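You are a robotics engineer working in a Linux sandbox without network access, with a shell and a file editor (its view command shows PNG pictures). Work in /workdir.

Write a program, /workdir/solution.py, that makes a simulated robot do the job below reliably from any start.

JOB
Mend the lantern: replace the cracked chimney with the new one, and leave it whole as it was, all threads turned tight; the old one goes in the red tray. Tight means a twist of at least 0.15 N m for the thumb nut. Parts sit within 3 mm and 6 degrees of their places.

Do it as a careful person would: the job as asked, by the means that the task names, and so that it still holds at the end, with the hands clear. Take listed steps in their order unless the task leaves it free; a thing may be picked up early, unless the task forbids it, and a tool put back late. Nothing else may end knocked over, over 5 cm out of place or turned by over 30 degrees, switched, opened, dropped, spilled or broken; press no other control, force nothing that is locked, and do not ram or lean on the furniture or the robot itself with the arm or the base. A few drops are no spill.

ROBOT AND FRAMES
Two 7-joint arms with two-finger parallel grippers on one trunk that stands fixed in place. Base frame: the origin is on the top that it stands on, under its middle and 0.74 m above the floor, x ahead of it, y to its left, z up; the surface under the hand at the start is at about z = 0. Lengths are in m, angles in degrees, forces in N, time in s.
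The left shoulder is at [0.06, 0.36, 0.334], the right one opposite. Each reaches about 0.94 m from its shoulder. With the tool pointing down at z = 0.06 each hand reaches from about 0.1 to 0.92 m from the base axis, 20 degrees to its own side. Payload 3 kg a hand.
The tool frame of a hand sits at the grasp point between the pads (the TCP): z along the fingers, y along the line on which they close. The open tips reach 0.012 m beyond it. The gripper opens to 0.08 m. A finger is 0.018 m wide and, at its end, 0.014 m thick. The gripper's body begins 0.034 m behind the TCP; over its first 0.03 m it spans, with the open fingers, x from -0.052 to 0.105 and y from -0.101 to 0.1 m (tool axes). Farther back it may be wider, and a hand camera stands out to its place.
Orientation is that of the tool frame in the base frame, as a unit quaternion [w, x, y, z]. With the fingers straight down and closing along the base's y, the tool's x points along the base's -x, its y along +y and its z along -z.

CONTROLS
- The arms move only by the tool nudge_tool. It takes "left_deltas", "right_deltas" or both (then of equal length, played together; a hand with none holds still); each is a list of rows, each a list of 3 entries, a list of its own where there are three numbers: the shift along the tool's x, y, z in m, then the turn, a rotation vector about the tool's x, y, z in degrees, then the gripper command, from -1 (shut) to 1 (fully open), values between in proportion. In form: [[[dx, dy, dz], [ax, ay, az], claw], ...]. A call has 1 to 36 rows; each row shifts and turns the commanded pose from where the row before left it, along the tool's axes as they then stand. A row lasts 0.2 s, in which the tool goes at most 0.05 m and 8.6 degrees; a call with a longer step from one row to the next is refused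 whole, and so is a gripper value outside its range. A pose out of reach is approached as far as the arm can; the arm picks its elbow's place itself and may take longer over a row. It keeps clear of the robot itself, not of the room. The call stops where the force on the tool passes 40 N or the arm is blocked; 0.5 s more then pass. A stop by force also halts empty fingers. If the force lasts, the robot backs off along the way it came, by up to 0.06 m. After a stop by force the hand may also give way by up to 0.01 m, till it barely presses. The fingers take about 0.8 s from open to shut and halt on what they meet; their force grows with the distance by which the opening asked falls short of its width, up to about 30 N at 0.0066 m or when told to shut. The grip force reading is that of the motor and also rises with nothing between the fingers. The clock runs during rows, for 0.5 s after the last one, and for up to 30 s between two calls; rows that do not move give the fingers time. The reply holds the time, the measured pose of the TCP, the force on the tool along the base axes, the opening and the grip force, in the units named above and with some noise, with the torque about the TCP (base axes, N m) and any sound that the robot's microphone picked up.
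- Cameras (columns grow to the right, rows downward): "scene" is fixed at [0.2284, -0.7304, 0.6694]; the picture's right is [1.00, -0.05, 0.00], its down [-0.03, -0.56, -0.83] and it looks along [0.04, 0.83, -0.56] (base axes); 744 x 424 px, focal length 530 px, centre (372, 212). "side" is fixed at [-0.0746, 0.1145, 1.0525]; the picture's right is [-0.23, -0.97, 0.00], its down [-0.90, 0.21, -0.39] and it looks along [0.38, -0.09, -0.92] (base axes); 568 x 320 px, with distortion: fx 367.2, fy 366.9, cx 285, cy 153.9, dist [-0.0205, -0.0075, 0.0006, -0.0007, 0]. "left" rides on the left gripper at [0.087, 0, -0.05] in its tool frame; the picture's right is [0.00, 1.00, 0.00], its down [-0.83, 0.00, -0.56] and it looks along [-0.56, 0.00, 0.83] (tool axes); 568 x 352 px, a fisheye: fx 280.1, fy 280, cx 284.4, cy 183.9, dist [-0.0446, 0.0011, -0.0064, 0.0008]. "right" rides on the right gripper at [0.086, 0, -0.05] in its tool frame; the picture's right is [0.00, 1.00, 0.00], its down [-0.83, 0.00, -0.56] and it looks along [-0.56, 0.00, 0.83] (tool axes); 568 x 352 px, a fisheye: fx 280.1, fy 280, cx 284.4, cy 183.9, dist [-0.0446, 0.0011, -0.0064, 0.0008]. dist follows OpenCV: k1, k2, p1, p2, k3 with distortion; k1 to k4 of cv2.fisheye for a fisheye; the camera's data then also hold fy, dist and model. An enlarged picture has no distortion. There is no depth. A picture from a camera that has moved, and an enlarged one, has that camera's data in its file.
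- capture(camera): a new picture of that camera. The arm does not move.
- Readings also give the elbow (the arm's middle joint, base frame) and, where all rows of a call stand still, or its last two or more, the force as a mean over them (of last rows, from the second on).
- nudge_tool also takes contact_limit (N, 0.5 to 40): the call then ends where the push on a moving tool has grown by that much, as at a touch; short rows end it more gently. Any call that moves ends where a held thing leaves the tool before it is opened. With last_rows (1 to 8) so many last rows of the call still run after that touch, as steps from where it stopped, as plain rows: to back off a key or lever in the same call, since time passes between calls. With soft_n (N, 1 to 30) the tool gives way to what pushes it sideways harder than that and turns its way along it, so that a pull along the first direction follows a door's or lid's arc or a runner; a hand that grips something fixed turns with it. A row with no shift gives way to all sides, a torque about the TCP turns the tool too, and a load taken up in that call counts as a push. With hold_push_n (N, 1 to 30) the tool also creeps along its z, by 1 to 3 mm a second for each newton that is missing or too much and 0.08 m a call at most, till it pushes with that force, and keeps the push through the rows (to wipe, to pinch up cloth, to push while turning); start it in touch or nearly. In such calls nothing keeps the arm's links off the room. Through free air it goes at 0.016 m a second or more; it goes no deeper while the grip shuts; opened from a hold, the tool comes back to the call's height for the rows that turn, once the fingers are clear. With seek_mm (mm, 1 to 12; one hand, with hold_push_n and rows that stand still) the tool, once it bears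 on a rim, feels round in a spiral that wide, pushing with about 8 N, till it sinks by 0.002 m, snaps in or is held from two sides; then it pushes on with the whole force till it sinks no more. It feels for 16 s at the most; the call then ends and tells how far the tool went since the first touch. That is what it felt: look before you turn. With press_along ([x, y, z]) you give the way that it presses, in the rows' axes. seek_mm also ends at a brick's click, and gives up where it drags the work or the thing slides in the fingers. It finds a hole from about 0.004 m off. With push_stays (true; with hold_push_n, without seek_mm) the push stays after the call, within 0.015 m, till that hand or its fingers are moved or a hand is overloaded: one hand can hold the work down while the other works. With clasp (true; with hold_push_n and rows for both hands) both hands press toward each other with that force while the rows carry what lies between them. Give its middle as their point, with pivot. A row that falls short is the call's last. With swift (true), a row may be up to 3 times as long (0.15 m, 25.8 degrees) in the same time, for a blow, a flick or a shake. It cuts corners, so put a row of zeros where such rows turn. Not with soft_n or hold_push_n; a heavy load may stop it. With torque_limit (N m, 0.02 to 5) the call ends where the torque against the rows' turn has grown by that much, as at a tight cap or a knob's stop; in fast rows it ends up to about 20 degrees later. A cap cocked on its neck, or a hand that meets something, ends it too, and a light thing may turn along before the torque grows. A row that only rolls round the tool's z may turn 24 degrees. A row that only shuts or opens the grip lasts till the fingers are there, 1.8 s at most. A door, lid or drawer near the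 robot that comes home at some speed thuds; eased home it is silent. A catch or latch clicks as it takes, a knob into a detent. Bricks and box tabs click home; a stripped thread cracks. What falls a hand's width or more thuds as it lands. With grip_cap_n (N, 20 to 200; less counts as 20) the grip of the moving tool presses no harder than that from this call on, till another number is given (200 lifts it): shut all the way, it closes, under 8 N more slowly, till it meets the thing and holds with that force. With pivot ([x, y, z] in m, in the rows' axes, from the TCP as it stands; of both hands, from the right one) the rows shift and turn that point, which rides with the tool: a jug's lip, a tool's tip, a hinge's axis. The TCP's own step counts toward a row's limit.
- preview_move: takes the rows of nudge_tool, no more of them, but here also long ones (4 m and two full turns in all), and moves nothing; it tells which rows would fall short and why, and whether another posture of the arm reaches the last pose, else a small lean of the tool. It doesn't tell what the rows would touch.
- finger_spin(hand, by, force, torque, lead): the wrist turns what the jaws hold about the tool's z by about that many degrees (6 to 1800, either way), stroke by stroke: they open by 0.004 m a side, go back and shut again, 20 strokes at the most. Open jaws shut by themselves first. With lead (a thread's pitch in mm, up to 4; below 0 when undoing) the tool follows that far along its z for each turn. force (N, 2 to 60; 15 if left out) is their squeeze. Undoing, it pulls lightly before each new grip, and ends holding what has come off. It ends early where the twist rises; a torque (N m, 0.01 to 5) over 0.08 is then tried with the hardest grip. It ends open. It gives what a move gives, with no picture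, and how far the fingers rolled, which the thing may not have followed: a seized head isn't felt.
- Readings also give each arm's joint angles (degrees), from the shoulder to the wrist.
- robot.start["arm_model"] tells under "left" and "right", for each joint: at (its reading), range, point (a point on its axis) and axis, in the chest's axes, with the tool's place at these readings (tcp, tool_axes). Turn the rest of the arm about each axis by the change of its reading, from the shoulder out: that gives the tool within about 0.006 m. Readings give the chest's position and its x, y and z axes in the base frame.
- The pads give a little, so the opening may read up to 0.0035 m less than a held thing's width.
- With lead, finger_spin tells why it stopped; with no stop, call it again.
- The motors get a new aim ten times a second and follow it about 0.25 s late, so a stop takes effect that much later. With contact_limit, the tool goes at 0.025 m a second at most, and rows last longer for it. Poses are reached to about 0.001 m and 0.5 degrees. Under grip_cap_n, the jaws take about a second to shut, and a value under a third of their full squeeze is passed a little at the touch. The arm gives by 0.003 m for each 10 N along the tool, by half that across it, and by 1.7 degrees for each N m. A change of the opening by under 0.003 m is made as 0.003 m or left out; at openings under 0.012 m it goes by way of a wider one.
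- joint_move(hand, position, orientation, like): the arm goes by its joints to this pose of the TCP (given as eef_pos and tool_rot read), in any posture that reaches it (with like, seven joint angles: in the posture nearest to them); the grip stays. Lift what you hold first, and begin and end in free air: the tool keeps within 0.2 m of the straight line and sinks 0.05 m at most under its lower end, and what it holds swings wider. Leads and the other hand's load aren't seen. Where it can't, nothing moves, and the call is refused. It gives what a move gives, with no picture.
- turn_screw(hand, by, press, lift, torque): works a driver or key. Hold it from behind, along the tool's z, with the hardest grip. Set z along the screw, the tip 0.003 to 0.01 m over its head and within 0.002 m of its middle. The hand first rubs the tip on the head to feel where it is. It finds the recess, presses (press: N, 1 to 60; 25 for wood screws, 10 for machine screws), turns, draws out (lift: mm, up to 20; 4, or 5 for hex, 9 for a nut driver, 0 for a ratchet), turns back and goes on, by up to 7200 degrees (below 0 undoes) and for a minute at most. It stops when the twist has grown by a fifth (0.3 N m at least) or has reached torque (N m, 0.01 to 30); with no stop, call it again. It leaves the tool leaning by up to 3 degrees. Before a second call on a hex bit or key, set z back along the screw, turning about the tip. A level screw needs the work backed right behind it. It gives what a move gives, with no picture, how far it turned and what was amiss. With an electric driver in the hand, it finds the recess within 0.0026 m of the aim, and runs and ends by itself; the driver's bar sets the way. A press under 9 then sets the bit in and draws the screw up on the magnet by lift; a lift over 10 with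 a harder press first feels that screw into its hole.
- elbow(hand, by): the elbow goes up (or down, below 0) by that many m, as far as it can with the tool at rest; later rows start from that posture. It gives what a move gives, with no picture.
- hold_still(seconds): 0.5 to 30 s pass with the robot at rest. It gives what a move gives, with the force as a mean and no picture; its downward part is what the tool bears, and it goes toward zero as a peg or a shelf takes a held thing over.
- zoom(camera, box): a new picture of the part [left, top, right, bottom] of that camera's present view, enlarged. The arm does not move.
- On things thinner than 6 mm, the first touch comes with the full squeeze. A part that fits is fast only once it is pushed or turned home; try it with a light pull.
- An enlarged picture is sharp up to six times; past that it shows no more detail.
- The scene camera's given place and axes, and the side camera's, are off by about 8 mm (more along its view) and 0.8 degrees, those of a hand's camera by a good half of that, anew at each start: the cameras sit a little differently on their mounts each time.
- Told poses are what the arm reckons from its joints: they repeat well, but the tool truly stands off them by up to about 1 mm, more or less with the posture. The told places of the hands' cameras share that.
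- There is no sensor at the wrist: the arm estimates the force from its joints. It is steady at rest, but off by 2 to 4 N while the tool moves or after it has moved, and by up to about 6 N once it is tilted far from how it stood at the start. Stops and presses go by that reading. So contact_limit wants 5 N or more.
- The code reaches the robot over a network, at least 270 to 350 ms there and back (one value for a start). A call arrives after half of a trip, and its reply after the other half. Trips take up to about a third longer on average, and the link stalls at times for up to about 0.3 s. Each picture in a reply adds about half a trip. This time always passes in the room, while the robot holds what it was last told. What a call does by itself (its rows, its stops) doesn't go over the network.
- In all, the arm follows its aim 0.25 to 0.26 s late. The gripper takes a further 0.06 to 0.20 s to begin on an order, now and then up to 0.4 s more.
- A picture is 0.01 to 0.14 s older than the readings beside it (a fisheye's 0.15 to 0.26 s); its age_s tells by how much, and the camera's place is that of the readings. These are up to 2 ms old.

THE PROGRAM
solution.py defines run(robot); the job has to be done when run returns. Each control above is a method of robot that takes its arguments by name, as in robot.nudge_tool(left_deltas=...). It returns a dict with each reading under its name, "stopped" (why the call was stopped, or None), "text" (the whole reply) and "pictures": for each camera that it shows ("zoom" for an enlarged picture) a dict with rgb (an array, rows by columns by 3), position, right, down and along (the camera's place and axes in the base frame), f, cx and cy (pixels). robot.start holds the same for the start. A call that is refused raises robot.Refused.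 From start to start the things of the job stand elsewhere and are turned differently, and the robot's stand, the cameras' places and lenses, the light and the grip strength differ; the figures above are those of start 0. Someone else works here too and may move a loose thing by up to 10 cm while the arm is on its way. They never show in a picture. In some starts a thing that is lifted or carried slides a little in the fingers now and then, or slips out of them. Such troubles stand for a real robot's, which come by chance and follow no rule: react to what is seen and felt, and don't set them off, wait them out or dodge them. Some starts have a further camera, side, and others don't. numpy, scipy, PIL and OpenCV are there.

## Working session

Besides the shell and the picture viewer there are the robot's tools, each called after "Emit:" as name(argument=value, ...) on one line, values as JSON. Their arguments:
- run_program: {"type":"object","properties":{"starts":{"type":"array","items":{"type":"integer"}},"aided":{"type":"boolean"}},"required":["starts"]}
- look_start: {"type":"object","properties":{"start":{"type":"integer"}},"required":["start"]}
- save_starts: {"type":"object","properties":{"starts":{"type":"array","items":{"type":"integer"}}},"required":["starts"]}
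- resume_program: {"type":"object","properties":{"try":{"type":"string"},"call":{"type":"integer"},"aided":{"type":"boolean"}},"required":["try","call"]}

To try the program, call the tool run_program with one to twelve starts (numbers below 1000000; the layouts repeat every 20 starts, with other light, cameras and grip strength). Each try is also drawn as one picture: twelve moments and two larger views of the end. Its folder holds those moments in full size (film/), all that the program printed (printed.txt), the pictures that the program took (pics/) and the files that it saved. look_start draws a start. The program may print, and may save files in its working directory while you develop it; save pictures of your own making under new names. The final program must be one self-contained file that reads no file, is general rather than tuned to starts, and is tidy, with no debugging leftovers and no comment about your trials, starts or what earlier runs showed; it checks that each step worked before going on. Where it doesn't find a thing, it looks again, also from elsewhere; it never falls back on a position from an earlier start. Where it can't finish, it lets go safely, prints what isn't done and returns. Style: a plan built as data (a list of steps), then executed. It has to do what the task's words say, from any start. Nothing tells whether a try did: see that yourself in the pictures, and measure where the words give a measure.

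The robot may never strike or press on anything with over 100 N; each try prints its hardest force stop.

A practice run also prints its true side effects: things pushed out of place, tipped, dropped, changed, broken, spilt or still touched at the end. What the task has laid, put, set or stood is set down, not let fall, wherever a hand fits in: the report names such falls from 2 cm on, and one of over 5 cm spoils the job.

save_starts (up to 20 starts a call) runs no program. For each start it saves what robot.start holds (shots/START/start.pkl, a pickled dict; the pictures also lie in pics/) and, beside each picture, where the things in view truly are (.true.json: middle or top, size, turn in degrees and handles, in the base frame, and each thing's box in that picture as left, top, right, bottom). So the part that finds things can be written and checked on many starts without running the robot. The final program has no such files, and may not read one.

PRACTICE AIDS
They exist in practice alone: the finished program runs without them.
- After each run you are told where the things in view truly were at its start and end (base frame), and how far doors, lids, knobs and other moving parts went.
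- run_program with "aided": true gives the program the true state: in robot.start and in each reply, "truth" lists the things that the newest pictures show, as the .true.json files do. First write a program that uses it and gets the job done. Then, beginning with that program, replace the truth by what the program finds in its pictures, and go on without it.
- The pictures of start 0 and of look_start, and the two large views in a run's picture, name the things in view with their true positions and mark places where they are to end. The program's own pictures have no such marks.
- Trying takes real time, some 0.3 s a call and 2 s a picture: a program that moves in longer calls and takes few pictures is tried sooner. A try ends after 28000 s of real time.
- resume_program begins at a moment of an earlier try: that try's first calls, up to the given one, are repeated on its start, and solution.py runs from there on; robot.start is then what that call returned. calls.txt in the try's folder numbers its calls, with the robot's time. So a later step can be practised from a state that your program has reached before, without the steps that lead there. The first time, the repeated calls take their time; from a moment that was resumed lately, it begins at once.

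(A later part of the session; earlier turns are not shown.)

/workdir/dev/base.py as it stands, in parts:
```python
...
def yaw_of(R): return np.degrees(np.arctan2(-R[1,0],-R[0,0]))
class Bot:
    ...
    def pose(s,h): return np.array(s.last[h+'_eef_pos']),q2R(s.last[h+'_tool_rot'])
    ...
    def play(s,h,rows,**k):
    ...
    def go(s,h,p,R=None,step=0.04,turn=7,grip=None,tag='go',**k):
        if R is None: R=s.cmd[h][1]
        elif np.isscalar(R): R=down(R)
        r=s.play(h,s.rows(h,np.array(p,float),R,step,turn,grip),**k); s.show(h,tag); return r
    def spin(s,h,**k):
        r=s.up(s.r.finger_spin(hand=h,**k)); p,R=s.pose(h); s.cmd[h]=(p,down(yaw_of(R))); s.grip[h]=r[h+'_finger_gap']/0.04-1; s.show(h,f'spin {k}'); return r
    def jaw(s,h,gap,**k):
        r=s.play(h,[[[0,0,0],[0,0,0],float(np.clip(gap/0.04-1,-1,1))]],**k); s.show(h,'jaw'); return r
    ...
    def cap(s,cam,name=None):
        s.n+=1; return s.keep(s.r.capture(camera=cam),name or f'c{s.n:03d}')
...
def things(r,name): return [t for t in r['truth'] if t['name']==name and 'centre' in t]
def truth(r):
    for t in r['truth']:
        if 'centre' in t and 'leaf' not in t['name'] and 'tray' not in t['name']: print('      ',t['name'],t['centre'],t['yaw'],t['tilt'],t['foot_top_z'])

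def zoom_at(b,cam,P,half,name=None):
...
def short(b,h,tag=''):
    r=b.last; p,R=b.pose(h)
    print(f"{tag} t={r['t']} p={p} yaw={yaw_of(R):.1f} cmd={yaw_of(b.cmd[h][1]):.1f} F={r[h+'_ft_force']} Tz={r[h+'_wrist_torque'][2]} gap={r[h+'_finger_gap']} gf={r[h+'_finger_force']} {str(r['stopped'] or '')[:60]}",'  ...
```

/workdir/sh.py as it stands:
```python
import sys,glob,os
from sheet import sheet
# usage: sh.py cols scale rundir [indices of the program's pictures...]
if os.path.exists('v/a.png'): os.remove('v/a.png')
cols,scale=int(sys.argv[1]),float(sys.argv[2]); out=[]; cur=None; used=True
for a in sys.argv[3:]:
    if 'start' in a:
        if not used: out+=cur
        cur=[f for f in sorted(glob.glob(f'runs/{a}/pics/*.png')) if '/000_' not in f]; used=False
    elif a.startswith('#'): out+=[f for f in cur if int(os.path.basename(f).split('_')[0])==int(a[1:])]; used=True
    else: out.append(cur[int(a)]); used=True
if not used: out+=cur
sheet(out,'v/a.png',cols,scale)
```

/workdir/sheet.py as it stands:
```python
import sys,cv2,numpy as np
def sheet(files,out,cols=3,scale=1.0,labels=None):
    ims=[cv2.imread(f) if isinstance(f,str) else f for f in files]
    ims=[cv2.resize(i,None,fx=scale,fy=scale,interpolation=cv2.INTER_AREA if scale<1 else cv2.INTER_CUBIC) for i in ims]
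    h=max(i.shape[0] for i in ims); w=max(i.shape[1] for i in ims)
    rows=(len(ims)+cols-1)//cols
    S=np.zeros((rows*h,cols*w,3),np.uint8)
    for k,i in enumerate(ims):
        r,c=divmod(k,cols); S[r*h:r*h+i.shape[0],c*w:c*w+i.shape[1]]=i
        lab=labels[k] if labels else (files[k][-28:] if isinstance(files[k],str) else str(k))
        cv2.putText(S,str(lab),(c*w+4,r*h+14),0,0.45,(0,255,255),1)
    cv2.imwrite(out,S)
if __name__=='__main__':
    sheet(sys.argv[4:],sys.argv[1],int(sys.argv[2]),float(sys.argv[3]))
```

```bash
cd /workdir; cat > dev/e1.py <<'E'
def run(robot):
    b=Bot(robot); h='right'; b.show=lambda *a:0
    L=np.array(things(robot.start,'lantern foot')[0]['centre']); yaw=things(robot.start,'lantern foot')[0]['yaw']
    ax=np.array([np.cos(np.radians(yaw)),np.sin(np.radians(yaw)),0]); print(yaw)
    N=L-0.056*ax; psi=(yaw+180+180)%360-180
    b.go('left',[0.4,0.45,0.40],0)
    b.go(h,[N[0],N[1],0.33],psi,grip=-0.2)
    b.go(h,[N[0],N[1],0.19],psi,step=0.02)
    z=0.161; Z=[0,0,0]; O=-0.25; C=-1
    b.go(h,[N[0],N[1],z],psi,step=0.005)
    for tq in (None,0.1,0.15,0.2,0.3,0.5):
        b.go(h,[N[0],N[1],z],psi-5)
        b.play(h,[[Z,Z,C]]+[[Z,[0,0,-10],C]]*4+[[Z,Z,O]]); short(b,h,'undone')
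        r=b.spin(h,by=75,lead=1,**({'torque':tq} if tq else {})); short(b,h,f'spin {tq}'); print('   ',r['stopped'],r['text'].split('chest axes')[1].split('\n')[1:])
    for sp in (2,6,20):
        b.go(h,[N[0],N[1],z],psi-5)
        b.play(h,[[Z,Z,C]]+[[Z,[0,0,-10],C]]*4); short(b,h,'undone')
        b.play(h,[[Z,[0,0,sp],C]]*(70//sp)); short(b,h,f'own {sp}')
        b.play(h,[[Z,Z,O]]); short(b,h,'open')
E
cat dev/base.py dev/e1.py > solution.py
```

```text
(no output)
```

Emit:
run_program(starts=[4], aided=true)

```text
start 4: the program ran to its end; ended at 144 s after 34 calls; force stops 0; side effects: none; picture: runs/011_start4/film.png
truly, at the start (base frame, m): lantern foot middle [0.308, 0.038, 0.077], turned -119.0 degrees; new chimney middle [0.308, -0.207, 0.067], turned -92.0 degrees; lantern hood middle [0.308, 0.038, 0.179], turned -119.0 degrees; thumb nut middle [0.335, 0.087, 0.153], turned -119.0 degrees; thumb nut middle [0.281, -0.011, 0.153], turned -119.0 degrees; cracked chimney middle [0.308, 0.038, 0.08], turned -119.0 degrees; red tray top [0.277, 0.324, 0.005], turned -85.0 degrees; lantern leaflet middle [0.529, 0.047, 0.133], turned -82.0 degrees
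truly, at the end (base frame, m): lantern foot middle [0.308, 0.039, 0.077], turned -119.0 degrees; new chimney middle [0.308, -0.207, 0.067], turned -92.0 degrees; lantern hood middle [0.308, 0.039, 0.179], turned -119.0 degrees; thumb nut middle [0.335, 0.088, 0.153], turned -131.0 degrees; thumb nut middle [0.281, -0.01, 0.153], turned -119.0 degrees; cracked chimney middle [0.308, 0.039, 0.08], turned -119.0 degrees; red tray top [0.277, 0.324, 0.005], turned -85.0 degrees; lantern leaflet middle [0.529, 0.047, 0.133], turned -82.0 degrees; red tray middle [0.277, 0.324, 0.015], turned -85.0 degrees; spares tray middle [0.279, -0.176, 0.006], turned -92.0 degrees; blender plug middle [0.683, 0.77, 0.28], turned -90.0 degrees; breakfast plate middle [0.295, 0.83, 0.196], turned 0.0 degrees; blender middle [0.54, 0.85, 0.26], turned -90.0 degrees
ingers rolled: 52.0', 'strokes: 2', 'stopped: the twist at the wrist rose to the torque asked for']
undone t=94.3 p=[0.3349 0.0874 0.1608] yaw=96.0 cmd=96.0 F=[-1.6, -0.8, 0.6] Tz=-0.26 gap=0.0299 gf=0.0  foot [0.308, 0.039, 0.077] y-119.0 |  nut [0.335, 0.088, 0.153] y-98.0
spin 0.3 t=103.2 p=[0.3348 0.0875 0.1605] yaw=20.9 cmd=20.9 F=[-0.4, 1.2, -0.7] Tz=-0.24 gap=0.0364 gf=0.1  foot [0.308, 0.039, 0.077] y-119.0 |  nut [0.335, 0.088, 0.153] y-126.0
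    None ['fingers rolled: 75.0', 'strokes: 2']
undone t=107.8 p=[0.3353 0.0864 0.161 ] yaw=95.9 cmd=96.0 F=[-1.0, 1.0, 0.1] Tz=-0.2 gap=0.0299 gf=0.0  foot [0.308, 0.039, 0.077] y-119.0 |  nut [0.335, 0.088, 0.153] y-99.0
spin 0.5 t=116.1 p=[0.3337 0.0869 0.1611] yaw=21.2 cmd=21.2 F=[-0.2, 1.8, 1.7] Tz=-0.15 gap=0.0364 gf=0.1  foot [0.308, 0.039, 0.077] y-119.0 |  nut [0.335, 0.088, 0.153] y-126.0
    None ['fingers rolled: 75.0', 'strokes: 2']
undone t=120.2 p=[0.3353 0.0867 0.1618] yaw=96.2 cmd=96.0 F=[-0.8, 1.6, 1.1] Tz=-0.43 gap=0.0226 gf=32.1  foot [0.308, 0.039, 0.077] y-119.0 |  nut [0.335, 0.088, 0.153] y-99.0
own 2 t=128.0 p=[0.3348 0.087  0.1616] yaw=26.2 cmd=26.0 F=[-0.7, 0.0, 1.8] Tz=0.15 gap=0.0231 gf=31.4  foot [0.308, 0.039, 0.077] y-119.0 |  nut [0.335, 0.088, 0.153] y-129.0
open t=129.7 p=[0.3348 0.087  0.1616] yaw=25.7 cmd=26.0 F=[-1.0, 0.6, 1.6] Tz=-0.08 gap=0.0302 gf=0.1  foot [0.308, 0.039, 0.077] y-119.0 |  nut [0.335, 0.088, 0.153] y-129.0
undone t=133.7 p=[0.3353 0.087  0.1614] yaw=95.9 cmd=96.0 F=[0.6, 1.3, -1.2] Tz=-0.24 gap=0.0226 gf=32.3  foot [0.308, 0.039, 0.077] y-119.0 |  nut [0.335, 0.088, 0.153] y-100.0
own 6 t=136.7 p=[0.3347 0.0874 0.1613] yaw=30.4 cmd=30.0 F=[-0.3, 1.8, -0.4] Tz=0.08 gap=0.0229 gf=32.2  foot [0.308, 0.039, 0.077] y-119.0 |  nut [0.335, 0.088, 0.153] y-130.0
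open t=137.9 p=[0.3347 0.0873 0.1613] yaw=29.8 cmd=30.0 F=[-0.5, 0.1, -0.4] Tz=-0.24 gap=0.0299 gf=0.0  foot [0.308, 0.039, 0.077] y-119.0 |  nut [0.335, 0.088, 0.153] y-130.0
undone t=141.7 p=[0.3351 0.0875 0.1613] yaw=95.7 cmd=96.0 F=[-1.6, -0.5, -0.6] Tz=-0.33 gap=0.0226 gf=32.0  foot [0.308, 0.039, 0.077] y-119.0 |  nut [0.335, 0.088, 0.153] y-100.0
own 20 t=143.1 p=[0.3347 0.0872 0.1611] yaw=35.6 cmd=36.0 F=[-0.4, 2.3, -0.5] Tz=-0.31 gap=0.0229 gf=31.1  foot [0.308, 0.039, 0.077] y-119.0 |  nut [0.335, 0.088, 0.153] y-131.0
open t=144.3 p=[0.3346 0.0871 0.1609] yaw=35.9 cmd=36.0 F=[-0.6, 1.3, -0.4] Tz=-0.32 gap=0.0296 gf=0.1  foot [0.308, 0.039, 0.077] y-119.0 |  nut [0.335, 0.088, 0.153] y-131.0
```

```bash
cd /workdir; cut -c1-320 runs/011_start4/printed.txt | head -19
```

```text
-119.0
undone t=13.3 p=[0.3351 0.0872 0.1608] yaw=96.0 cmd=96.0 F=[-0.4, 0.3, 0.9] Tz=-0.29 gap=0.0302 gf=0.0  foot [0.308, 0.038, 0.077] y-119.0 |  nut [0.335, 0.087, 0.153] y-79.0
spin None t=34.8 p=[0.3347 0.0862 0.1604] yaw=91.9 cmd=91.9 F=[-1.5, -0.1, 2.3] Tz=-0.25 gap=0.0369 gf=0.0 it turns too hard, or the strokes slip, at about 0.31 N m foot [0.308, 0.039, 0.077] y-119.0 |  nut [0.335, 0.088, 0.153] y-129.0
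    it turns too hard, or the strokes slip, at about 0.31 N m ['fingers rolled: 65.0', 'strokes: 3', 'stopped: it turns too hard, or the strokes slip, at about 0.31 N m']
undone t=39.4 p=[0.3354 0.087  0.1612] yaw=95.9 cmd=96.0 F=[0.6, 0.7, 1.4] Tz=-0.29 gap=0.0299 gf=0.0  foot [0.308, 0.039, 0.077] y-119.0 |  nut [0.335, 0.088, 0.153] y-102.0
spin 0.1 t=51.4 p=[0.3347 0.087  0.1608] yaw=78.0 cmd=78.0 F=[-0.2, 0.7, 0.6] Tz=-0.33 gap=0.0359 gf=0.0 the twist at the wrist rose to the torque asked for foot [0.308, 0.039, 0.077] y-119.0 |  nut [0.335, 0.088, 0.153] y-118.0
    the twist at the wrist rose to the torque asked for ['fingers rolled: 12.0', 'strokes: 2', 'stopped: the twist at the wrist rose to the torque asked for']
undone t=55.6 p=[0.3348 0.087  0.1607] yaw=95.9 cmd=96.0 F=[0.0, 1.2, 1.8] Tz=-0.23 gap=0.0302 gf=0.0  foot [0.308, 0.039, 0.077] y-119.0 |  nut [0.335, 0.088, 0.153] y-80.0
spin 0.15 t=70.5 p=[0.3348 0.0876 0.1605] yaw=75.3 cmd=75.3 F=[-0.2, 1.5, 0.2] Tz=-0.3 gap=0.0369 gf=0.0 the twist at the wrist rose to the torque asked for foot [0.308, 0.039, 0.077] y-119.0 |  nut [0.335, 0.088, 0.153] y-120.0
    the twist at the wrist rose to the torque asked for ['fingers rolled: 42.0', 'strokes: 2', 'stopped: the twist at the wrist rose to the torque asked for']
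undone t=74.6 p=[0.3348 0.087  0.1615] yaw=96.2 cmd=96.0 F=[0.6, 3.1, 0.2] Tz=-0.36 gap=0.0302 gf=0.1  foot [0.308, 0.039, 0.077] y-119.0 |  nut [0.335, 0.088, 0.153] y-80.0
spin 0.2 t=89.9 p=[0.3348 0.0876 0.161 ] yaw=71.6 cmd=71.6 F=[-0.8, 1.6, -0.8] Tz=-0.27 gap=0.0369 gf=0.1 the twist at the wrist rose to the torque asked for foot [0.308, 0.039, 0.077] y-119.0 |  nut [0.335, 0.088, 0.153] y-123.0
    the twist at the wrist rose to the torque asked for ['fingers rolled: 52.0', 'strokes: 2', 'stopped: the twist at the wrist rose to the torque asked for']
undone t=94.3 p=[0.3349 0.0874 0.1608] yaw=96.0 cmd=96.0 F=[-1.6, -0.8, 0.6] Tz=-0.26 gap=0.0299 gf=0.0  foot [0.308, 0.039, 0.077] y-119.0 |  nut [0.335, 0.088, 0.153] y-98.0
spin 0.3 t=103.2 p=[0.3348 0.0875 0.1605] yaw=20.9 cmd=20.9 F=[-0.4, 1.2, -0.7] Tz=-0.24 gap=0.0364 gf=0.1  foot [0.308, 0.039, 0.077] y-119.0 |  nut [0.335, 0.088, 0.153] y-126.0
    None ['fingers rolled: 75.0', 'strokes: 2']
undone t=107.8 p=[0.3353 0.0864 0.161 ] yaw=95.9 cmd=96.0 F=[-1.0, 1.0, 0.1] Tz=-0.2 gap=0.0299 gf=0.0  foot [0.308, 0.039, 0.077] y-119.0 |  nut [0.335, 0.088, 0.153] y-99.0
spin 0.5 t=116.1 p=[0.3337 0.0869 0.1611] yaw=21.2 cmd=21.2 F=[-0.2, 1.8, 1.7] Tz=-0.15 gap=0.0364 gf=0.1  foot [0.308, 0.039, 0.077] y-119.0 |  nut [0.335, 0.088, 0.153] y-126.0
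    None ['fingers rolled: 75.0', 'strokes: 2']
```

```bash
cd /workdir; cat > dev/common.py <<'E'
Z=[0,0,0]; O=-0.25; C=-1
HOME={'left':[0.35,0.42,0.42],'right':[0.35,-0.42,0.42]}
def wrap(a): return (a+180)%360-180
def goy(b,h,p,yaw,**k):
    cur=getattr(b,'yaw',{}).get(h,yaw_of(b.cmd[h][1]))
    if abs(yaw-cur)>170:
        b.go(h,(b.cmd[h][0]+np.array(p))/2,(cur+yaw)/2)
    r=b.go(h,p,float(yaw),**k); b.yaw={**getattr(b,'yaw',{}),h:yaw}; return r
def strokes(b,h,n,sgn):
    for i in range(0,n,3):
        rows=[]
        for k in range(i,min(n,i+3)):
            lead=(0.0002,0.0003)[k%2]*sgn
            rows+=[[Z,Z,C],[[0,0,lead],[0,0,22.5*sgn],C]]+[[Z,[0,0,22.5*sgn],C]]*3+[[Z,Z,O]]+[[Z,[0,0,-22.5*sgn],O]]*4
        b.play(h,rows); short(b,h,f'strokes {k+1}')
def lant(r):
    t=things(r,'lantern foot')[0]; return np.array(t['centre']),t['yaw']
def unit(a): return np.array([np.cos(np.radians(a)),np.sin(np.radians(a)),0])
def at(P,z): return np.array([P[0],P[1],z])
E
cat > dev/e1.py <<'E'
def run(robot):
    b=Bot(robot); b.show=lambda *a:0
    L,yaw=lant(robot.start)
    park={'right':[0.58,-0.10],'left':[0.58,0.12]}
    b.go('left',HOME['left'],0)
    for h,psi in (('right',yaw),('left',yaw-180)):
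        N=L+0.056*unit(psi)
        goy(b,h,at(N,0.33),psi-45,grip=O)
        goy(b,h,at(N,0.19),psi-45); goy(b,h,at(N,0.161),psi-45,step=0.006); short(b,h,'at nut')
        strokes(b,h,26,-1)
        b.play(h,[[Z,Z,C]]); short(b,h,'grip')
        b.go(h,at(N,0.18),step=0.003,contact_limit=6); short(b,h,'lift')
        b.go(h,at(N,0.26)); zoom_at(b,h,b.pose(h)[0],50)
        zoom_at(b,h,at(N,0.15),50)
        goy(b,h,at(park[h],0.26),0); b.go(h,at(park[h],0.03)); b.go(h,at(park[h],0.012),step=0.003,contact_limit=5); short(b,h,'down')
        b.jaw(h,0.05); b.go(h,at(park[h],0.10)); zoom_at(b,h,at(park[h],0.01),50)
        b.go(h,at(park[h],0.33)); goy(b,h,HOME[h],0)
    truth(b.last)
E
cat dev/base.py dev/common.py dev/e1.py > solution.py
```

```text
(no output)
```

Emit:
run_program(starts=[1], aided=true)

```text
start 1: the program crashed; ended at 224 s after 51 calls; force stops 0; side effects: none; picture: runs/012_start1/film.png
truly, at the start (base frame, m): lantern foot middle [0.403, 0.014, 0.077], turned 72.0 degrees; new chimney middle [0.4, 0.274, 0.067], turned 94.0 degrees; lantern hood middle [0.403, 0.014, 0.179], turned 72.0 degrees; thumb nut middle [0.385, -0.039, 0.153], turned 72.0 degrees; thumb nut middle [0.42, 0.067, 0.153], turned 72.0 degrees; cracked chimney middle [0.403, 0.014, 0.08], turned 72.0 degrees; red tray top [0.415, -0.243, 0.005], turned 91.0 degrees; spares tray middle [0.432, 0.247, 0.006], turned 94.0 degrees; red tray middle [0.415, -0.243, 0.015], turned 91.0 degrees
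truly, at the end (base frame, m): lantern foot middle [0.444, 0.023, 0.077], turned 83.0 degrees; new chimney middle [0.4, 0.274, 0.067], turned 94.0 degrees; lantern hood middle [0.444, 0.023, 0.179], turned 83.0 degrees; thumb nut middle [0.437, -0.033, 0.153], turned 83.0 degrees; thumb nut middle [0.556, 0.072, 0.007], turned -39.0 degrees; cracked chimney middle [0.445, 0.023, 0.08], turned 80.0 degrees; red tray top [0.415, -0.243, 0.005], turned 91.0 degrees; blender jug middle [0.16, -0.775, 0.438], turned 90.0 degrees; blender speed dial middle [0.252, -0.8, 0.27], turned to 0.0 degrees (shut 0.0, open 120.0); breakfast plate middle [0.405, -0.78, 0.196], turned 180.0 degrees
truly, parts that move: blender speed dial turns from 0 (shut) to 120 (open) degrees: 0 at the start, 0 to 0 on the way, 0 at the end
3.0 F=[0.5, 0.2, -0.9] Tz=-0.1 gap=0.0301 gf=0.1   nut [0.438, -0.033, 0.153] y83.0
strokes 12 t=154.4 p=[ 0.3853 -0.0391  0.1643] yaw=-153.3 cmd=-153.0 F=[-1.0, -1.5, 0.7] Tz=-0.14 gap=0.0301 gf=0.0   nut [0.438, -0.033, 0.153] y83.0
strokes 15 t=163.8 p=[ 0.3855 -0.0392  0.1651] yaw=-153.4 cmd=-153.0 F=[-0.5, -0.6, 0.7] Tz=0.08 gap=0.0301 gf=0.1   nut [0.437, -0.033, 0.153] y82.0
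strokes 18 t=173.8 p=[ 0.3851 -0.0394  0.1657] yaw=-153.4 cmd=-153.0 F=[0.2, -1.2, -0.2] Tz=0.05 gap=0.0301 gf=0.0   nut [0.437, -0.033, 0.153] y82.0
strokes 21 t=183.7 p=[ 0.385  -0.0397  0.1664] yaw=-153.5 cmd=-153.0 F=[-1.5, -2.2, 0.0] Tz=-0.01 gap=0.0301 gf=0.0   nut [0.437, -0.033, 0.153] y82.0
strokes 24 t=193.1 p=[ 0.3849 -0.0392  0.1668] yaw=-153.3 cmd=-153.0 F=[0.5, -1.1, -0.2] Tz=-0.04 gap=0.0301 gf=0.1   nut [0.437, -0.033, 0.153] y82.0
strokes 26 t=200.2 p=[ 0.385  -0.0391  0.168 ] yaw=-153.7 cmd=-153.0 F=[-1.0, -0.9, 0.7] Tz=-0.11 gap=0.0301 gf=0.1   nut [0.437, -0.033, 0.153] y82.0
grip t=201.4 p=[ 0.385  -0.0391  0.1679] yaw=-153.2 cmd=-153.0 F=[-1.1, -0.9, 0.5] Tz=-0.11 gap=0.0 gf=28.6   nut [0.437, -0.033, 0.153] y82.0
lift t=203.2 p=[ 0.3849 -0.0391  0.1805] yaw=-153.2 cmd=-153.0 F=[-0.4, -1.6, 0.4] Tz=-0.1 gap=0.0 gf=28.0   nut [0.437, -0.033, 0.153] y82.0
down t=215.2 p=[0.5842 0.1224 0.0165] yaw=0.5 cmd=0.0 F=[-0.9, 0.0, 1.6] Tz=-0.13 gap=0.0 gf=28.3   nut [0.556, 0.072, 0.007] y-39.0
       lantern foot [0.444, 0.023, 0.077] 83.0 0 [0.0, 0.153]
       new chimney [0.4, 0.274, 0.067] 94.0 0 [0.005, 0.128]
       lantern hood [0.444, 0.023, 0.179] 83.0 0 [0.142, 0.216]
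       thumb nut [0.437, -0.033, 0.153] 83.0 0 [0.146, 0.16]
       thumb nut [0.556, 0.072, 0.007] -39.0 0 [0.0, 0.014]
       cracked chimney [0.445, 0.023, 0.08] 80.0 0 [0.018, 0.141]
       blender jug [0.16, -0.775, 0.438] 90.0 0 [0.335, 0.54]
Traceback (most recent call last):
  File "solution.py", line 118, in run
    truth(b.last)
    ~~~~~^^^^^^^^
  File "solution.py", line 64, in truth
    if 'centre' in t and 'leaf' not in t['name'] and 'tray' not in t['name']: print('      ',t['name'],t['centre'],t['yaw'],t['tilt'],t['foot_top_z'])
                                                                                                                   ~^^^^^^^
KeyError: 'yaw'
```

```bash
cd /workdir; cut -c1-220 runs/012_start1/printed.txt | head -16; tail -3 runs/012_start1/calls.txt; python3 sh.py 3 0.9 012_start1
```

```text
at nut t=9.9 p=[0.4207 0.0665 0.1612] yaw=27.2 cmd=27.0 F=[1.0, -0.1, 0.3] Tz=-0.22 gap=0.0294 gf=0.1  foot [0.403, 0.014, 0.077] y72.0 |  nut [0.42, 0.067, 0.153] y72.0
strokes 3 t=19.1 p=[0.4204 0.0667 0.1621] yaw=26.7 cmd=27.0 F=[1.0, -1.1, 0.5] Tz=-0.23 gap=0.0298 gf=0.1  foot [0.403, 0.015, 0.077] y71.0 |  nut [0.421, 0.068, 0.154] y-20.0
strokes 6 t=28.1 p=[0.4203 0.0671 0.1627] yaw=26.6 cmd=27.0 F=[2.4, -1.6, -0.2] Tz=-0.12 gap=0.0298 gf=0.1  foot [0.404, 0.017, 0.077] y71.0 |  nut [0.422, 0.07, 0.154] y-118.0
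strokes 9 t=37.3 p=[0.4185 0.069  0.1636] yaw=26.6 cmd=27.0 F=[-4.2, 3.5, -0.6] Tz=0.07 gap=0.0304 gf=3.1  foot [0.404, 0.02, 0.077] y73.0 |  nut [0.421, 0.073, 0.155] y101.0
strokes 12 t=46.1 p=[0.4199 0.0685 0.1655] yaw=26.6 cmd=27.0 F=[-0.8, 2.2, -0.3] Tz=-0.17 gap=0.0301 gf=2.1  foot [0.409, 0.026, 0.077] y68.0 |  nut [0.43, 0.078, 0.155] y-169.0
strokes 15 t=48.3 p=[0.4215 0.0634 0.1654] yaw=80.2 cmd=80.2 F=[-0.6, -1.4, 0.0] Tz=-0.15 gap=0.0 gf=27.9 stopped in row 4 (right hand): the held thing left the tool; foot [0.423, 0.027, 0.077] y74.0 |  nut [0.439, 0.081
strokes 18 t=57.2 p=[0.4193 0.0624 0.1652] yaw=80.3 cmd=80.2 F=[0.1, -0.3, -2.1] Tz=-0.13 gap=0.0298 gf=0.5  foot [0.43, 0.026, 0.077] y67.0 |  nut [0.452, 0.077, 0.157] y-100.0
strokes 21 t=66.5 p=[0.4207 0.0623 0.1663] yaw=80.3 cmd=80.2 F=[-1.3, -2.0, 0.7] Tz=-0.16 gap=0.0298 gf=0.1  foot [0.43, 0.026, 0.077] y67.0 |  nut [0.452, 0.077, 0.158] y87.0
strokes 24 t=75.8 p=[0.4226 0.063  0.1672] yaw=80.3 cmd=80.2 F=[-0.3, -2.3, 1.0] Tz=-0.23 gap=0.0301 gf=0.0  foot [0.428, 0.026, 0.077] y66.0 |  nut [0.45, 0.078, 0.159] y6.0
strokes 26 t=83.3 p=[0.4208 0.0643 0.1681] yaw=80.3 cmd=80.2 F=[0.5, -0.7, -0.4] Tz=-0.2 gap=0.0301 gf=0.0  foot [0.427, 0.026, 0.077] y68.0 |  nut [0.462, 0.081, 0.153] y57.0
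grip t=84.8 p=[0.4208 0.0642 0.168 ] yaw=80.3 cmd=80.2 F=[0.5, -0.6, -0.6] Tz=-0.2 gap=0.0 gf=28.2  foot [0.427, 0.026, 0.077] y68.0 |  nut [0.462, 0.081, 0.153] y57.0
lift t=86.5 p=[0.421  0.0645 0.1792] yaw=80.3 cmd=80.2 F=[0.9, -0.1, -2.5] Tz=-0.17 gap=0.0 gf=27.9  foot [0.427, 0.026, 0.077] y68.0 |  nut [0.462, 0.081, 0.153] y57.0
down t=96.9 p=[ 0.5811 -0.1031  0.0124] yaw=0.1 cmd=-0.0 F=[1.3, -1.5, 0.7] Tz=-0.08 gap=0.0 gf=27.7 stopped in row 7 (right hand): the force on the tool changed 
at nut t=114.8 p=[ 0.3853 -0.0387  0.1609] yaw=-153.1 cmd=-153.0 F=[-1.8, -0.1, 1.3] Tz=0.07 gap=0.0301 gf=0.1  foot [0.427, 0.026, 0.077] y68.0 |  nut [0.405, -0.026, 0.153] y67.0
strokes 3 t=124.8 p=[ 0.3855 -0.0397  0.1619] yaw=-153.3 cmd=-153.0 F=[0.7, -0.5, 0.2] Tz=-0.02 gap=0.0301 gf=0.0   nut [0.438, -0.033, 0.153] y83.0
strokes 6 t=134.5 p=[ 0.3854 -0.0388  0.1631] yaw=-153.4 cmd=-153.0 F=[-0.1, -1.9, 1.7] Tz=-0.13 gap=0.0301 gf=0.1   nut [0.438, -0.033, 0.153] y83.0
49 218.7 s zoom
50 220.9 s nudge_tool
51 223.8 s nudge_tool
```

View /workdir/v/a.png

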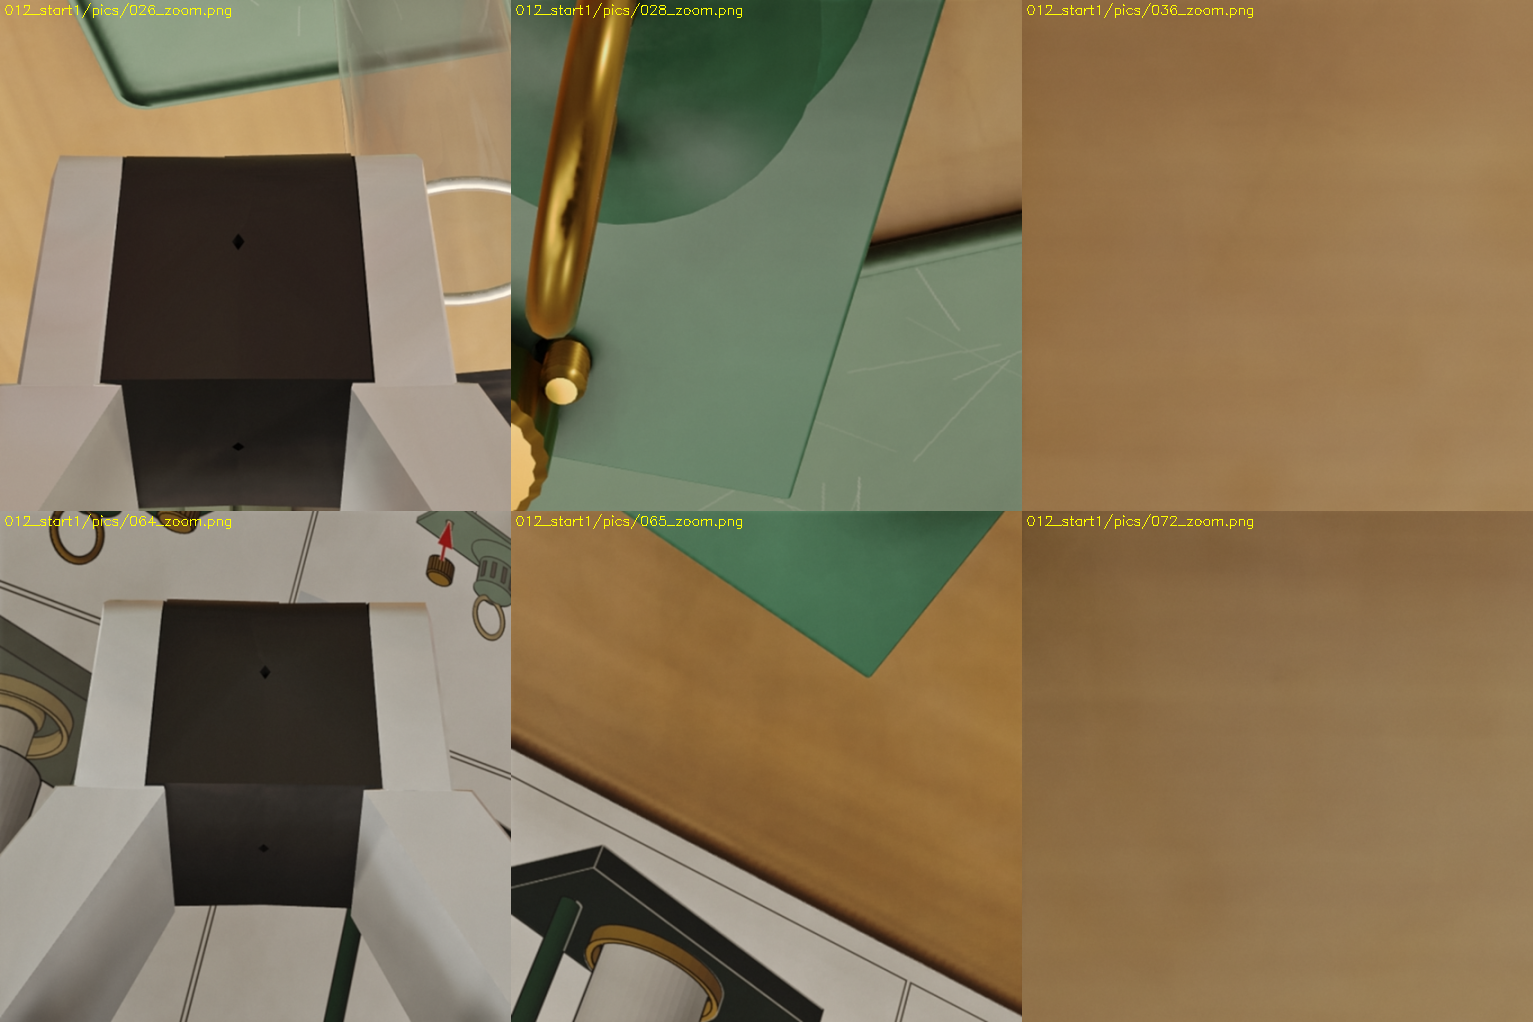

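```bash
cd /workdir; sed -i "s/if 'centre' in t and 'leaf' not in t\['name'\] and 'tray' not in t\['name'\]: print/if 'yaw' in t and 'centre' in t and any(k in t['name'] for k in ('nut','chimney','foot','hood')): print/" dev/base.py; cat > dev/e1.py <<'E'
def run(robot):
    b=Bot(robot); b.show=lambda *a:0
    L,yaw=lant(robot.start); h='right'; psi=yaw
    b.go('left',HOME['left'],0)
    N=L+0.056*unit(psi)
    goy(b,h,at(N,0.33),psi-45,grip=O)
    goy(b,h,at(N,0.19),psi-45); goy(b,h,at(N,0.161),psi-45,step=0.006); short(b,h,'at nut')
    def J(): print('      ',b.last[h+'_joint angles'],b.last[h+'_elbow'])
    def recentre():
        n=min(things(b.last,'thumb nut'),key=lambda t:np.hypot(*(np.array(t['centre'])-b.cmd[h][0])[:2]))
        b.play(h,[[Z,Z,0]]); goy(b,h,at(n['centre'],n['centre'][2]+0.008),psi-45); b.play(h,[[Z,Z,O]]); short(b,h,'RECENTRE')
    for i in range(4):
        sg=-1
        b.play(h,[[Z,Z,C]]); short(b,h,'close');J()
        b.play(h,[[Z,[0,0,22.5*sg],C]]*4); short(b,h,'roll');J()
        b.play(h,[[Z,Z,O]]); short(b,h,'open')
        b.play(h,[[Z,[0,0,-22.5*sg],O]]*4); short(b,h,'back')
    recentre()
    P=lambda g:[[Z,Z,g]]
    for name,mk in (('pause',lambda sg:P(C)+[[Z,[0,0,22.5*sg],C]]*4+P(C)*2+P(O)+[[Z,[0,0,-22.5*sg],O]]*4+P(O)*2),('fast',lambda sg:P(C)+[[Z,[0,0,22.5*sg],C]]*4+P(O)+[[Z,[0,0,-22.5*sg],O]]*4)):
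        for i in range(3):
            b.play(h,mk(-1)*2); short(b,h,name)
        recentre()
E
cat dev/base.py dev/common.py dev/e1.py > solution.py
```

```text
(no output)
```

Emit:
run_program(starts=[1], aided=true)

```text
start 1: the program ran to its end; ended at 87 s after 35 calls; force stops 0; side effects: none; picture: runs/013_start1/film.png
truly, at the start (base frame, m): lantern foot middle [0.403, 0.014, 0.077], turned 72.0 degrees; new chimney middle [0.4, 0.274, 0.067], turned 94.0 degrees; lantern hood middle [0.403, 0.014, 0.179], turned 72.0 degrees; thumb nut middle [0.385, -0.039, 0.153], turned 72.0 degrees; thumb nut middle [0.42, 0.067, 0.153], turned 72.0 degrees; cracked chimney middle [0.403, 0.014, 0.08], turned 72.0 degrees; red tray top [0.415, -0.243, 0.005], turned 91.0 degrees; spares tray middle [0.432, 0.247, 0.006], turned 94.0 degrees; red tray middle [0.415, -0.243, 0.015], turned 91.0 degrees
truly, at the end (base frame, m): lantern foot middle [0.403, 0.016, 0.077], turned 72.0 degrees; new chimney middle [0.4, 0.274, 0.067], turned 94.0 degrees; lantern hood middle [0.403, 0.016, 0.179], turned 72.0 degrees; thumb nut middle [0.386, -0.038, 0.153], turned 72.0 degrees; thumb nut middle [0.421, 0.069, 0.157], turned 62.0 degrees; cracked chimney middle [0.404, 0.016, 0.08], turned 72.0 degrees; red tray top [0.415, -0.243, 0.005], turned 91.0 degrees; spares tray middle [0.432, 0.247, 0.006], turned 94.0 degrees; lantern leaflet middle [0.192, -0.058, 0.133], turned 85.0 degrees; red tray middle [0.415, -0.243, 0.015], turned 91.0 degrees
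.8, -0.9, -0.6] Tz=-0.21 gap=0.0298 gf=0.0  foot [0.403, 0.015, 0.077] y72.0 |  nut [0.42, 0.068, 0.154] y-18.0
close t=30.4 p=[0.4195 0.0687 0.1615] yaw=27.0 cmd=27.0 F=[1.3, 2.0, -0.6] Tz=-0.21 gap=0.0227 gf=36.1  foot [0.403, 0.015, 0.077] y72.0 |  nut [0.42, 0.069, 0.154] y-18.0
       [30.2, 16.9, 19.9, 125.1, -8.9, 39.2, 29.1] [0.1891, -0.2518, 0.6141]
roll t=32.0 p=[0.4204 0.0685 0.1617] yaw=117.1 cmd=117.0 F=[4.4, 2.9, -0.7] Tz=-0.08 gap=0.0227 gf=36.2  foot [0.403, 0.015, 0.077] y72.0 |  nut [0.42, 0.069, 0.154] y72.0
       [17.1, 19.0, 33.0, 124.7, -15.9, 40.3, -56.1] [0.2081, -0.268, 0.61]
open t=33.7 p=[0.4204 0.0685 0.1617] yaw=116.9 cmd=117.0 F=[1.9, -0.9, -0.6] Tz=-0.1 gap=0.0298 gf=0.1  foot [0.403, 0.015, 0.077] y72.0 |  nut [0.42, 0.069, 0.154] y72.0
back t=35.3 p=[0.4199 0.0676 0.1613] yaw=26.7 cmd=27.0 F=[1.6, -1.4, -0.5] Tz=-0.18 gap=0.0298 gf=0.0  foot [0.403, 0.015, 0.077] y72.0 |  nut [0.42, 0.069, 0.154] y72.0
RECENTRE t=39.0 p=[0.42  0.069 0.162] yaw=27.2 cmd=27.0 F=[1.6, -1.5, -0.8] Tz=-0.2 gap=0.0298 gf=0.1  foot [0.403, 0.015, 0.077] y72.0 |  nut [0.42, 0.069, 0.154] y72.0
pause t=46.5 p=[0.4199 0.0698 0.1622] yaw=27.2 cmd=27.0 F=[0.3, -0.8, -1.1] Tz=-0.26 gap=0.0298 gf=0.1  foot [0.403, 0.015, 0.077] y72.0 |  nut [0.42, 0.069, 0.154] y-108.0
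pause t=54.2 p=[0.4197 0.0697 0.1625] yaw=26.8 cmd=27.0 F=[1.3, -1.3, -0.6] Tz=-0.11 gap=0.0298 gf=0.0  foot [0.403, 0.016, 0.077] y72.0 |  nut [0.42, 0.069, 0.155] y73.0
pause t=61.9 p=[0.4199 0.0695 0.1621] yaw=27.1 cmd=27.0 F=[2.1, -1.8, 0.4] Tz=-0.11 gap=0.0298 gf=0.0  foot [0.403, 0.016, 0.077] y72.0 |  nut [0.42, 0.069, 0.155] y-107.0
RECENTRE t=65.4 p=[0.4198 0.0693 0.1634] yaw=27.2 cmd=27.0 F=[1.7, -1.9, -0.4] Tz=-0.11 gap=0.0298 gf=0.0  foot [0.403, 0.016, 0.077] y72.0 |  nut [0.42, 0.069, 0.155] y-107.0
fast t=71.4 p=[0.42   0.0693 0.163 ] yaw=26.8 cmd=27.0 F=[1.0, 0.7, -0.3] Tz=-0.13 gap=0.0298 gf=0.1  foot [0.403, 0.016, 0.077] y72.0 |  nut [0.42, 0.069, 0.156] y69.0
fast t=77.5 p=[0.4191 0.0694 0.1629] yaw=26.7 cmd=27.0 F=[1.7, -0.6, -0.6] Tz=-0.11 gap=0.0298 gf=0.0  foot [0.403, 0.016, 0.077] y72.0 |  nut [0.421, 0.069, 0.156] y-116.0
fast t=83.7 p=[0.4197 0.0693 0.1632] yaw=26.6 cmd=27.0 F=[1.6, -1.1, -1.3] Tz=-0.27 gap=0.0301 gf=0.1  foot [0.403, 0.016, 0.077] y72.0 |  nut [0.421, 0.069, 0.157] y62.0
RECENTRE t=87.2 p=[0.4209 0.0684 0.165 ] yaw=27.1 cmd=27.0 F=[1.6, -0.6, -2.3] Tz=-0.31 gap=0.0301 gf=0.1  foot [0.403, 0.016, 0.077] y72.0 |  nut [0.421, 0.069, 0.157] y62.0
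```

```bash
cd /workdir; cut -c1-220 runs/013_start1/printed.txt | head -26
```

```text
at nut t=9.1 p=[0.4199 0.067  0.1619] yaw=27.0 cmd=27.0 F=[3.2, -1.5, 0.8] Tz=-0.21 gap=0.0294 gf=0.1  foot [0.403, 0.014, 0.077] y72.0 |  nut [0.42, 0.067, 0.153] y72.0
close t=10.4 p=[0.4206 0.0683 0.1616] yaw=27.1 cmd=27.0 F=[2.6, 2.3, -0.3] Tz=-0.15 gap=0.0227 gf=36.1  foot [0.403, 0.015, 0.077] y71.0 |  nut [0.421, 0.068, 0.153] y71.0
       [28.8, 17.1, 21.2, 125.0, -9.6, 39.4, 29.5] [0.191, -0.2539, 0.6139]
roll t=12.0 p=[0.4207 0.0683 0.1619] yaw=116.9 cmd=117.0 F=[0.7, 5.1, 0.5] Tz=-0.13 gap=0.0227 gf=36.1  foot [0.403, 0.015, 0.077] y71.0 |  nut [0.421, 0.068, 0.153] y161.0
       [15.6, 19.3, 34.5, 124.7, -16.5, 40.4, -55.6] [0.2101, -0.2699, 0.6101]
open t=14.4 p=[0.4199 0.0689 0.162 ] yaw=116.8 cmd=117.0 F=[0.8, -0.2, 0.2] Tz=-0.12 gap=0.0298 gf=0.0  foot [0.403, 0.015, 0.077] y71.0 |  nut [0.421, 0.068, 0.153] y161.0
back t=16.1 p=[0.4204 0.0674 0.1613] yaw=26.7 cmd=27.0 F=[1.3, -1.1, -0.2] Tz=-0.09 gap=0.0298 gf=0.1  foot [0.403, 0.015, 0.077] y71.0 |  nut [0.421, 0.068, 0.153] y161.0
close t=17.3 p=[0.4201 0.0679 0.1612] yaw=27.2 cmd=27.0 F=[1.4, 0.9, -0.1] Tz=-0.14 gap=0.0227 gf=36.4  foot [0.403, 0.015, 0.077] y71.0 |  nut [0.421, 0.068, 0.153] y161.0
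       [29.4, 17.0, 20.6, 125.1, -9.5, 39.2, 29.4] [0.1901, -0.2529, 0.6138]
roll t=19.0 p=[0.4204 0.0681 0.1615] yaw=117.2 cmd=117.0 F=[5.1, 3.0, -0.1] Tz=-0.24 gap=0.0227 gf=36.2  foot [0.403, 0.015, 0.077] y72.0 |  nut [0.42, 0.068, 0.153] y-109.0
       [16.0, 19.2, 34.1, 124.8, -16.5, 40.1, -56.0] [0.209, -0.269, 0.6101]
open t=21.1 p=[0.4204 0.0681 0.1615] yaw=117.3 cmd=117.0 F=[1.7, -0.6, 0.1] Tz=-0.22 gap=0.0298 gf=0.0  foot [0.403, 0.015, 0.077] y72.0 |  nut [0.42, 0.068, 0.153] y-108.0
back t=22.8 p=[0.4206 0.0669 0.161 ] yaw=26.6 cmd=27.0 F=[1.0, -0.9, -1.6] Tz=-0.27 gap=0.0298 gf=0.1  foot [0.403, 0.015, 0.077] y72.0 |  nut [0.42, 0.068, 0.153] y-108.0
close t=24.2 p=[0.4195 0.0684 0.1611] yaw=27.1 cmd=27.0 F=[1.7, 1.7, -0.3] Tz=-0.27 gap=0.0227 gf=35.8  foot [0.403, 0.015, 0.077] y72.0 |  nut [0.421, 0.068, 0.153] y-108.0
       [29.7, 17.0, 20.3, 125.0, -8.9, 39.4, 29.0] [0.19, -0.252, 0.6128]
roll t=25.8 p=[0.4204 0.0682 0.1614] yaw=117.3 cmd=117.0 F=[4.9, 4.3, -0.5] Tz=-0.17 gap=0.0227 gf=35.7  foot [0.403, 0.015, 0.077] y72.0 |  nut [0.42, 0.068, 0.154] y-18.0
       [16.7, 19.2, 33.4, 124.6, -16.4, 40.5, -56.0] [0.209, -0.268, 0.6098]
open t=27.5 p=[0.4204 0.0681 0.1613] yaw=117.5 cmd=117.0 F=[2.2, 0.7, -1.0] Tz=-0.15 gap=0.0298 gf=0.1  foot [0.403, 0.015, 0.077] y72.0 |  nut [0.42, 0.068, 0.154] y-18.0
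back t=29.1 p=[0.4201 0.0671 0.1614] yaw=26.5 cmd=27.0 F=[1.8, -0.9, -0.6] Tz=-0.21 gap=0.0298 gf=0.0  foot [0.403, 0.015, 0.077] y72.0 |  nut [0.42, 0.068, 0.154] y-18.0
close t=30.4 p=[0.4195 0.0687 0.1615] yaw=27.0 cmd=27.0 F=[1.3, 2.0, -0.6] Tz=-0.21 gap=0.0227 gf=36.1  foot [0.403, 0.015, 0.077] y72.0 |  nut [0.42, 0.069, 0.154] y-18.0
       [30.2, 16.9, 19.9, 125.1, -8.9, 39.2, 29.1] [0.1891, -0.2518, 0.6141]
roll t=32.0 p=[0.4204 0.0685 0.1617] yaw=117.1 cmd=117.0 F=[4.4, 2.9, -0.7] Tz=-0.08 gap=0.0227 gf=36.2  foot [0.403, 0.015, 0.077] y72.0 |  nut [0.42, 0.069, 0.154] y72.0
       [17.1, 19.0, 33.0, 124.7, -15.9, 40.3, -56.1] [0.2081, -0.268, 0.61]
open t=33.7 p=[0.4204 0.0685 0.1617] yaw=116.9 cmd=117.0 F=[1.9, -0.9, -0.6] Tz=-0.1 gap=0.0298 gf=0.1  foot [0.403, 0.015, 0.077] y72.0 |  nut [0.42, 0.069, 0.154] y72.0
back t=35.3 p=[0.4199 0.0676 0.1613] yaw=26.7 cmd=27.0 F=[1.6, -1.4, -0.5] Tz=-0.18 gap=0.0298 gf=0.0  foot [0.403, 0.015, 0.077] y72.0 |  nut [0.42, 0.069, 0.154] y72.0
RECENTRE t=39.0 p=[0.42  0.069 0.162] yaw=27.2 cmd=27.0 F=[1.6, -1.5, -0.8] Tz=-0.2 gap=0.0298 gf=0.1  foot [0.403, 0.015, 0.077] y72.0 |  nut [0.42, 0.069, 0.154] y72.0
```

```bash
cd /workdir; cat >> dev/common.py <<'E'
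O=-0.2
def nearest(b,h,name='thumb nut'):
    return min(things(b.last,name),key=lambda t:np.hypot(*(np.array(t['centre'])-b.cmd[h][0])[:2]))
def stroke(sg):
    P=lambda g:[[Z,Z,g]]
    return P(C)+[[[0,0,0.0002*sg],[0,0,18*sg],C]]+[[Z,[0,0,18*sg],C]]*4+P(C)*2+P(O)+[[Z,[0,0,-22.5*sg],O]]*4+P(O)*2
def strokes(b,h,n,sg,psi):
    for i in range(0,n,2):
        b.play(h,stroke(sg)*2); short(b,h,f'strokes {i+2}')
        c=nearest(b,h)['centre']; goy(b,h,at(c,c[2]+0.008),psi+45*sg)
E
cat > dev/e1.py <<'E'
def run(robot):
    b=Bot(robot); b.show=lambda *a:0
    L,yaw=lant(robot.start)
    park={'right':[0.58,-0.10],'left':[0.58,0.12]}
    b.go('left',HOME['left'],0)
    for h,psi in (('right',yaw),('left',yaw-180)):
        N=L+0.056*unit(psi)
        goy(b,h,at(N,0.33),psi-45,grip=O); b.cap(h)
        N=np.array(nearest(b,h)['centre'])
        goy(b,h,at(N,0.19),psi-45); goy(b,h,at(N,0.161),psi-45,step=0.006); short(b,h,'at nut')
        zoom_at(b,h,at(N,0.155),50)
        strokes(b,h,26,-1,psi)
        zoom_at(b,h,at(N,0.16),50)
        b.play(h,[[Z,Z,C]]); short(b,h,'grip'); N=b.cmd[h][0]
        b.go(h,at(N,0.18),step=0.003,contact_limit=6); short(b,h,'lift')
        zoom_at(b,h,at(N,0.165),60)
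        b.go(h,at(N,0.26)); zoom_at(b,h,b.pose(h)[0],50)
        goy(b,h,at(park[h],0.26),0); b.go(h,at(park[h],0.03)); b.go(h,at(park[h],0.012),step=0.003,contact_limit=5); short(b,h,'down')
        b.jaw(h,0.05); b.go(h,at(park[h],0.06)); zoom_at(b,h,at(park[h],0.01),50)
        b.go(h,at(park[h],0.33)); goy(b,h,HOME[h],0)
    truth(b.last)
E
cat dev/base.py dev/common.py dev/e1.py > solution.py
```

```text
(no output)
```

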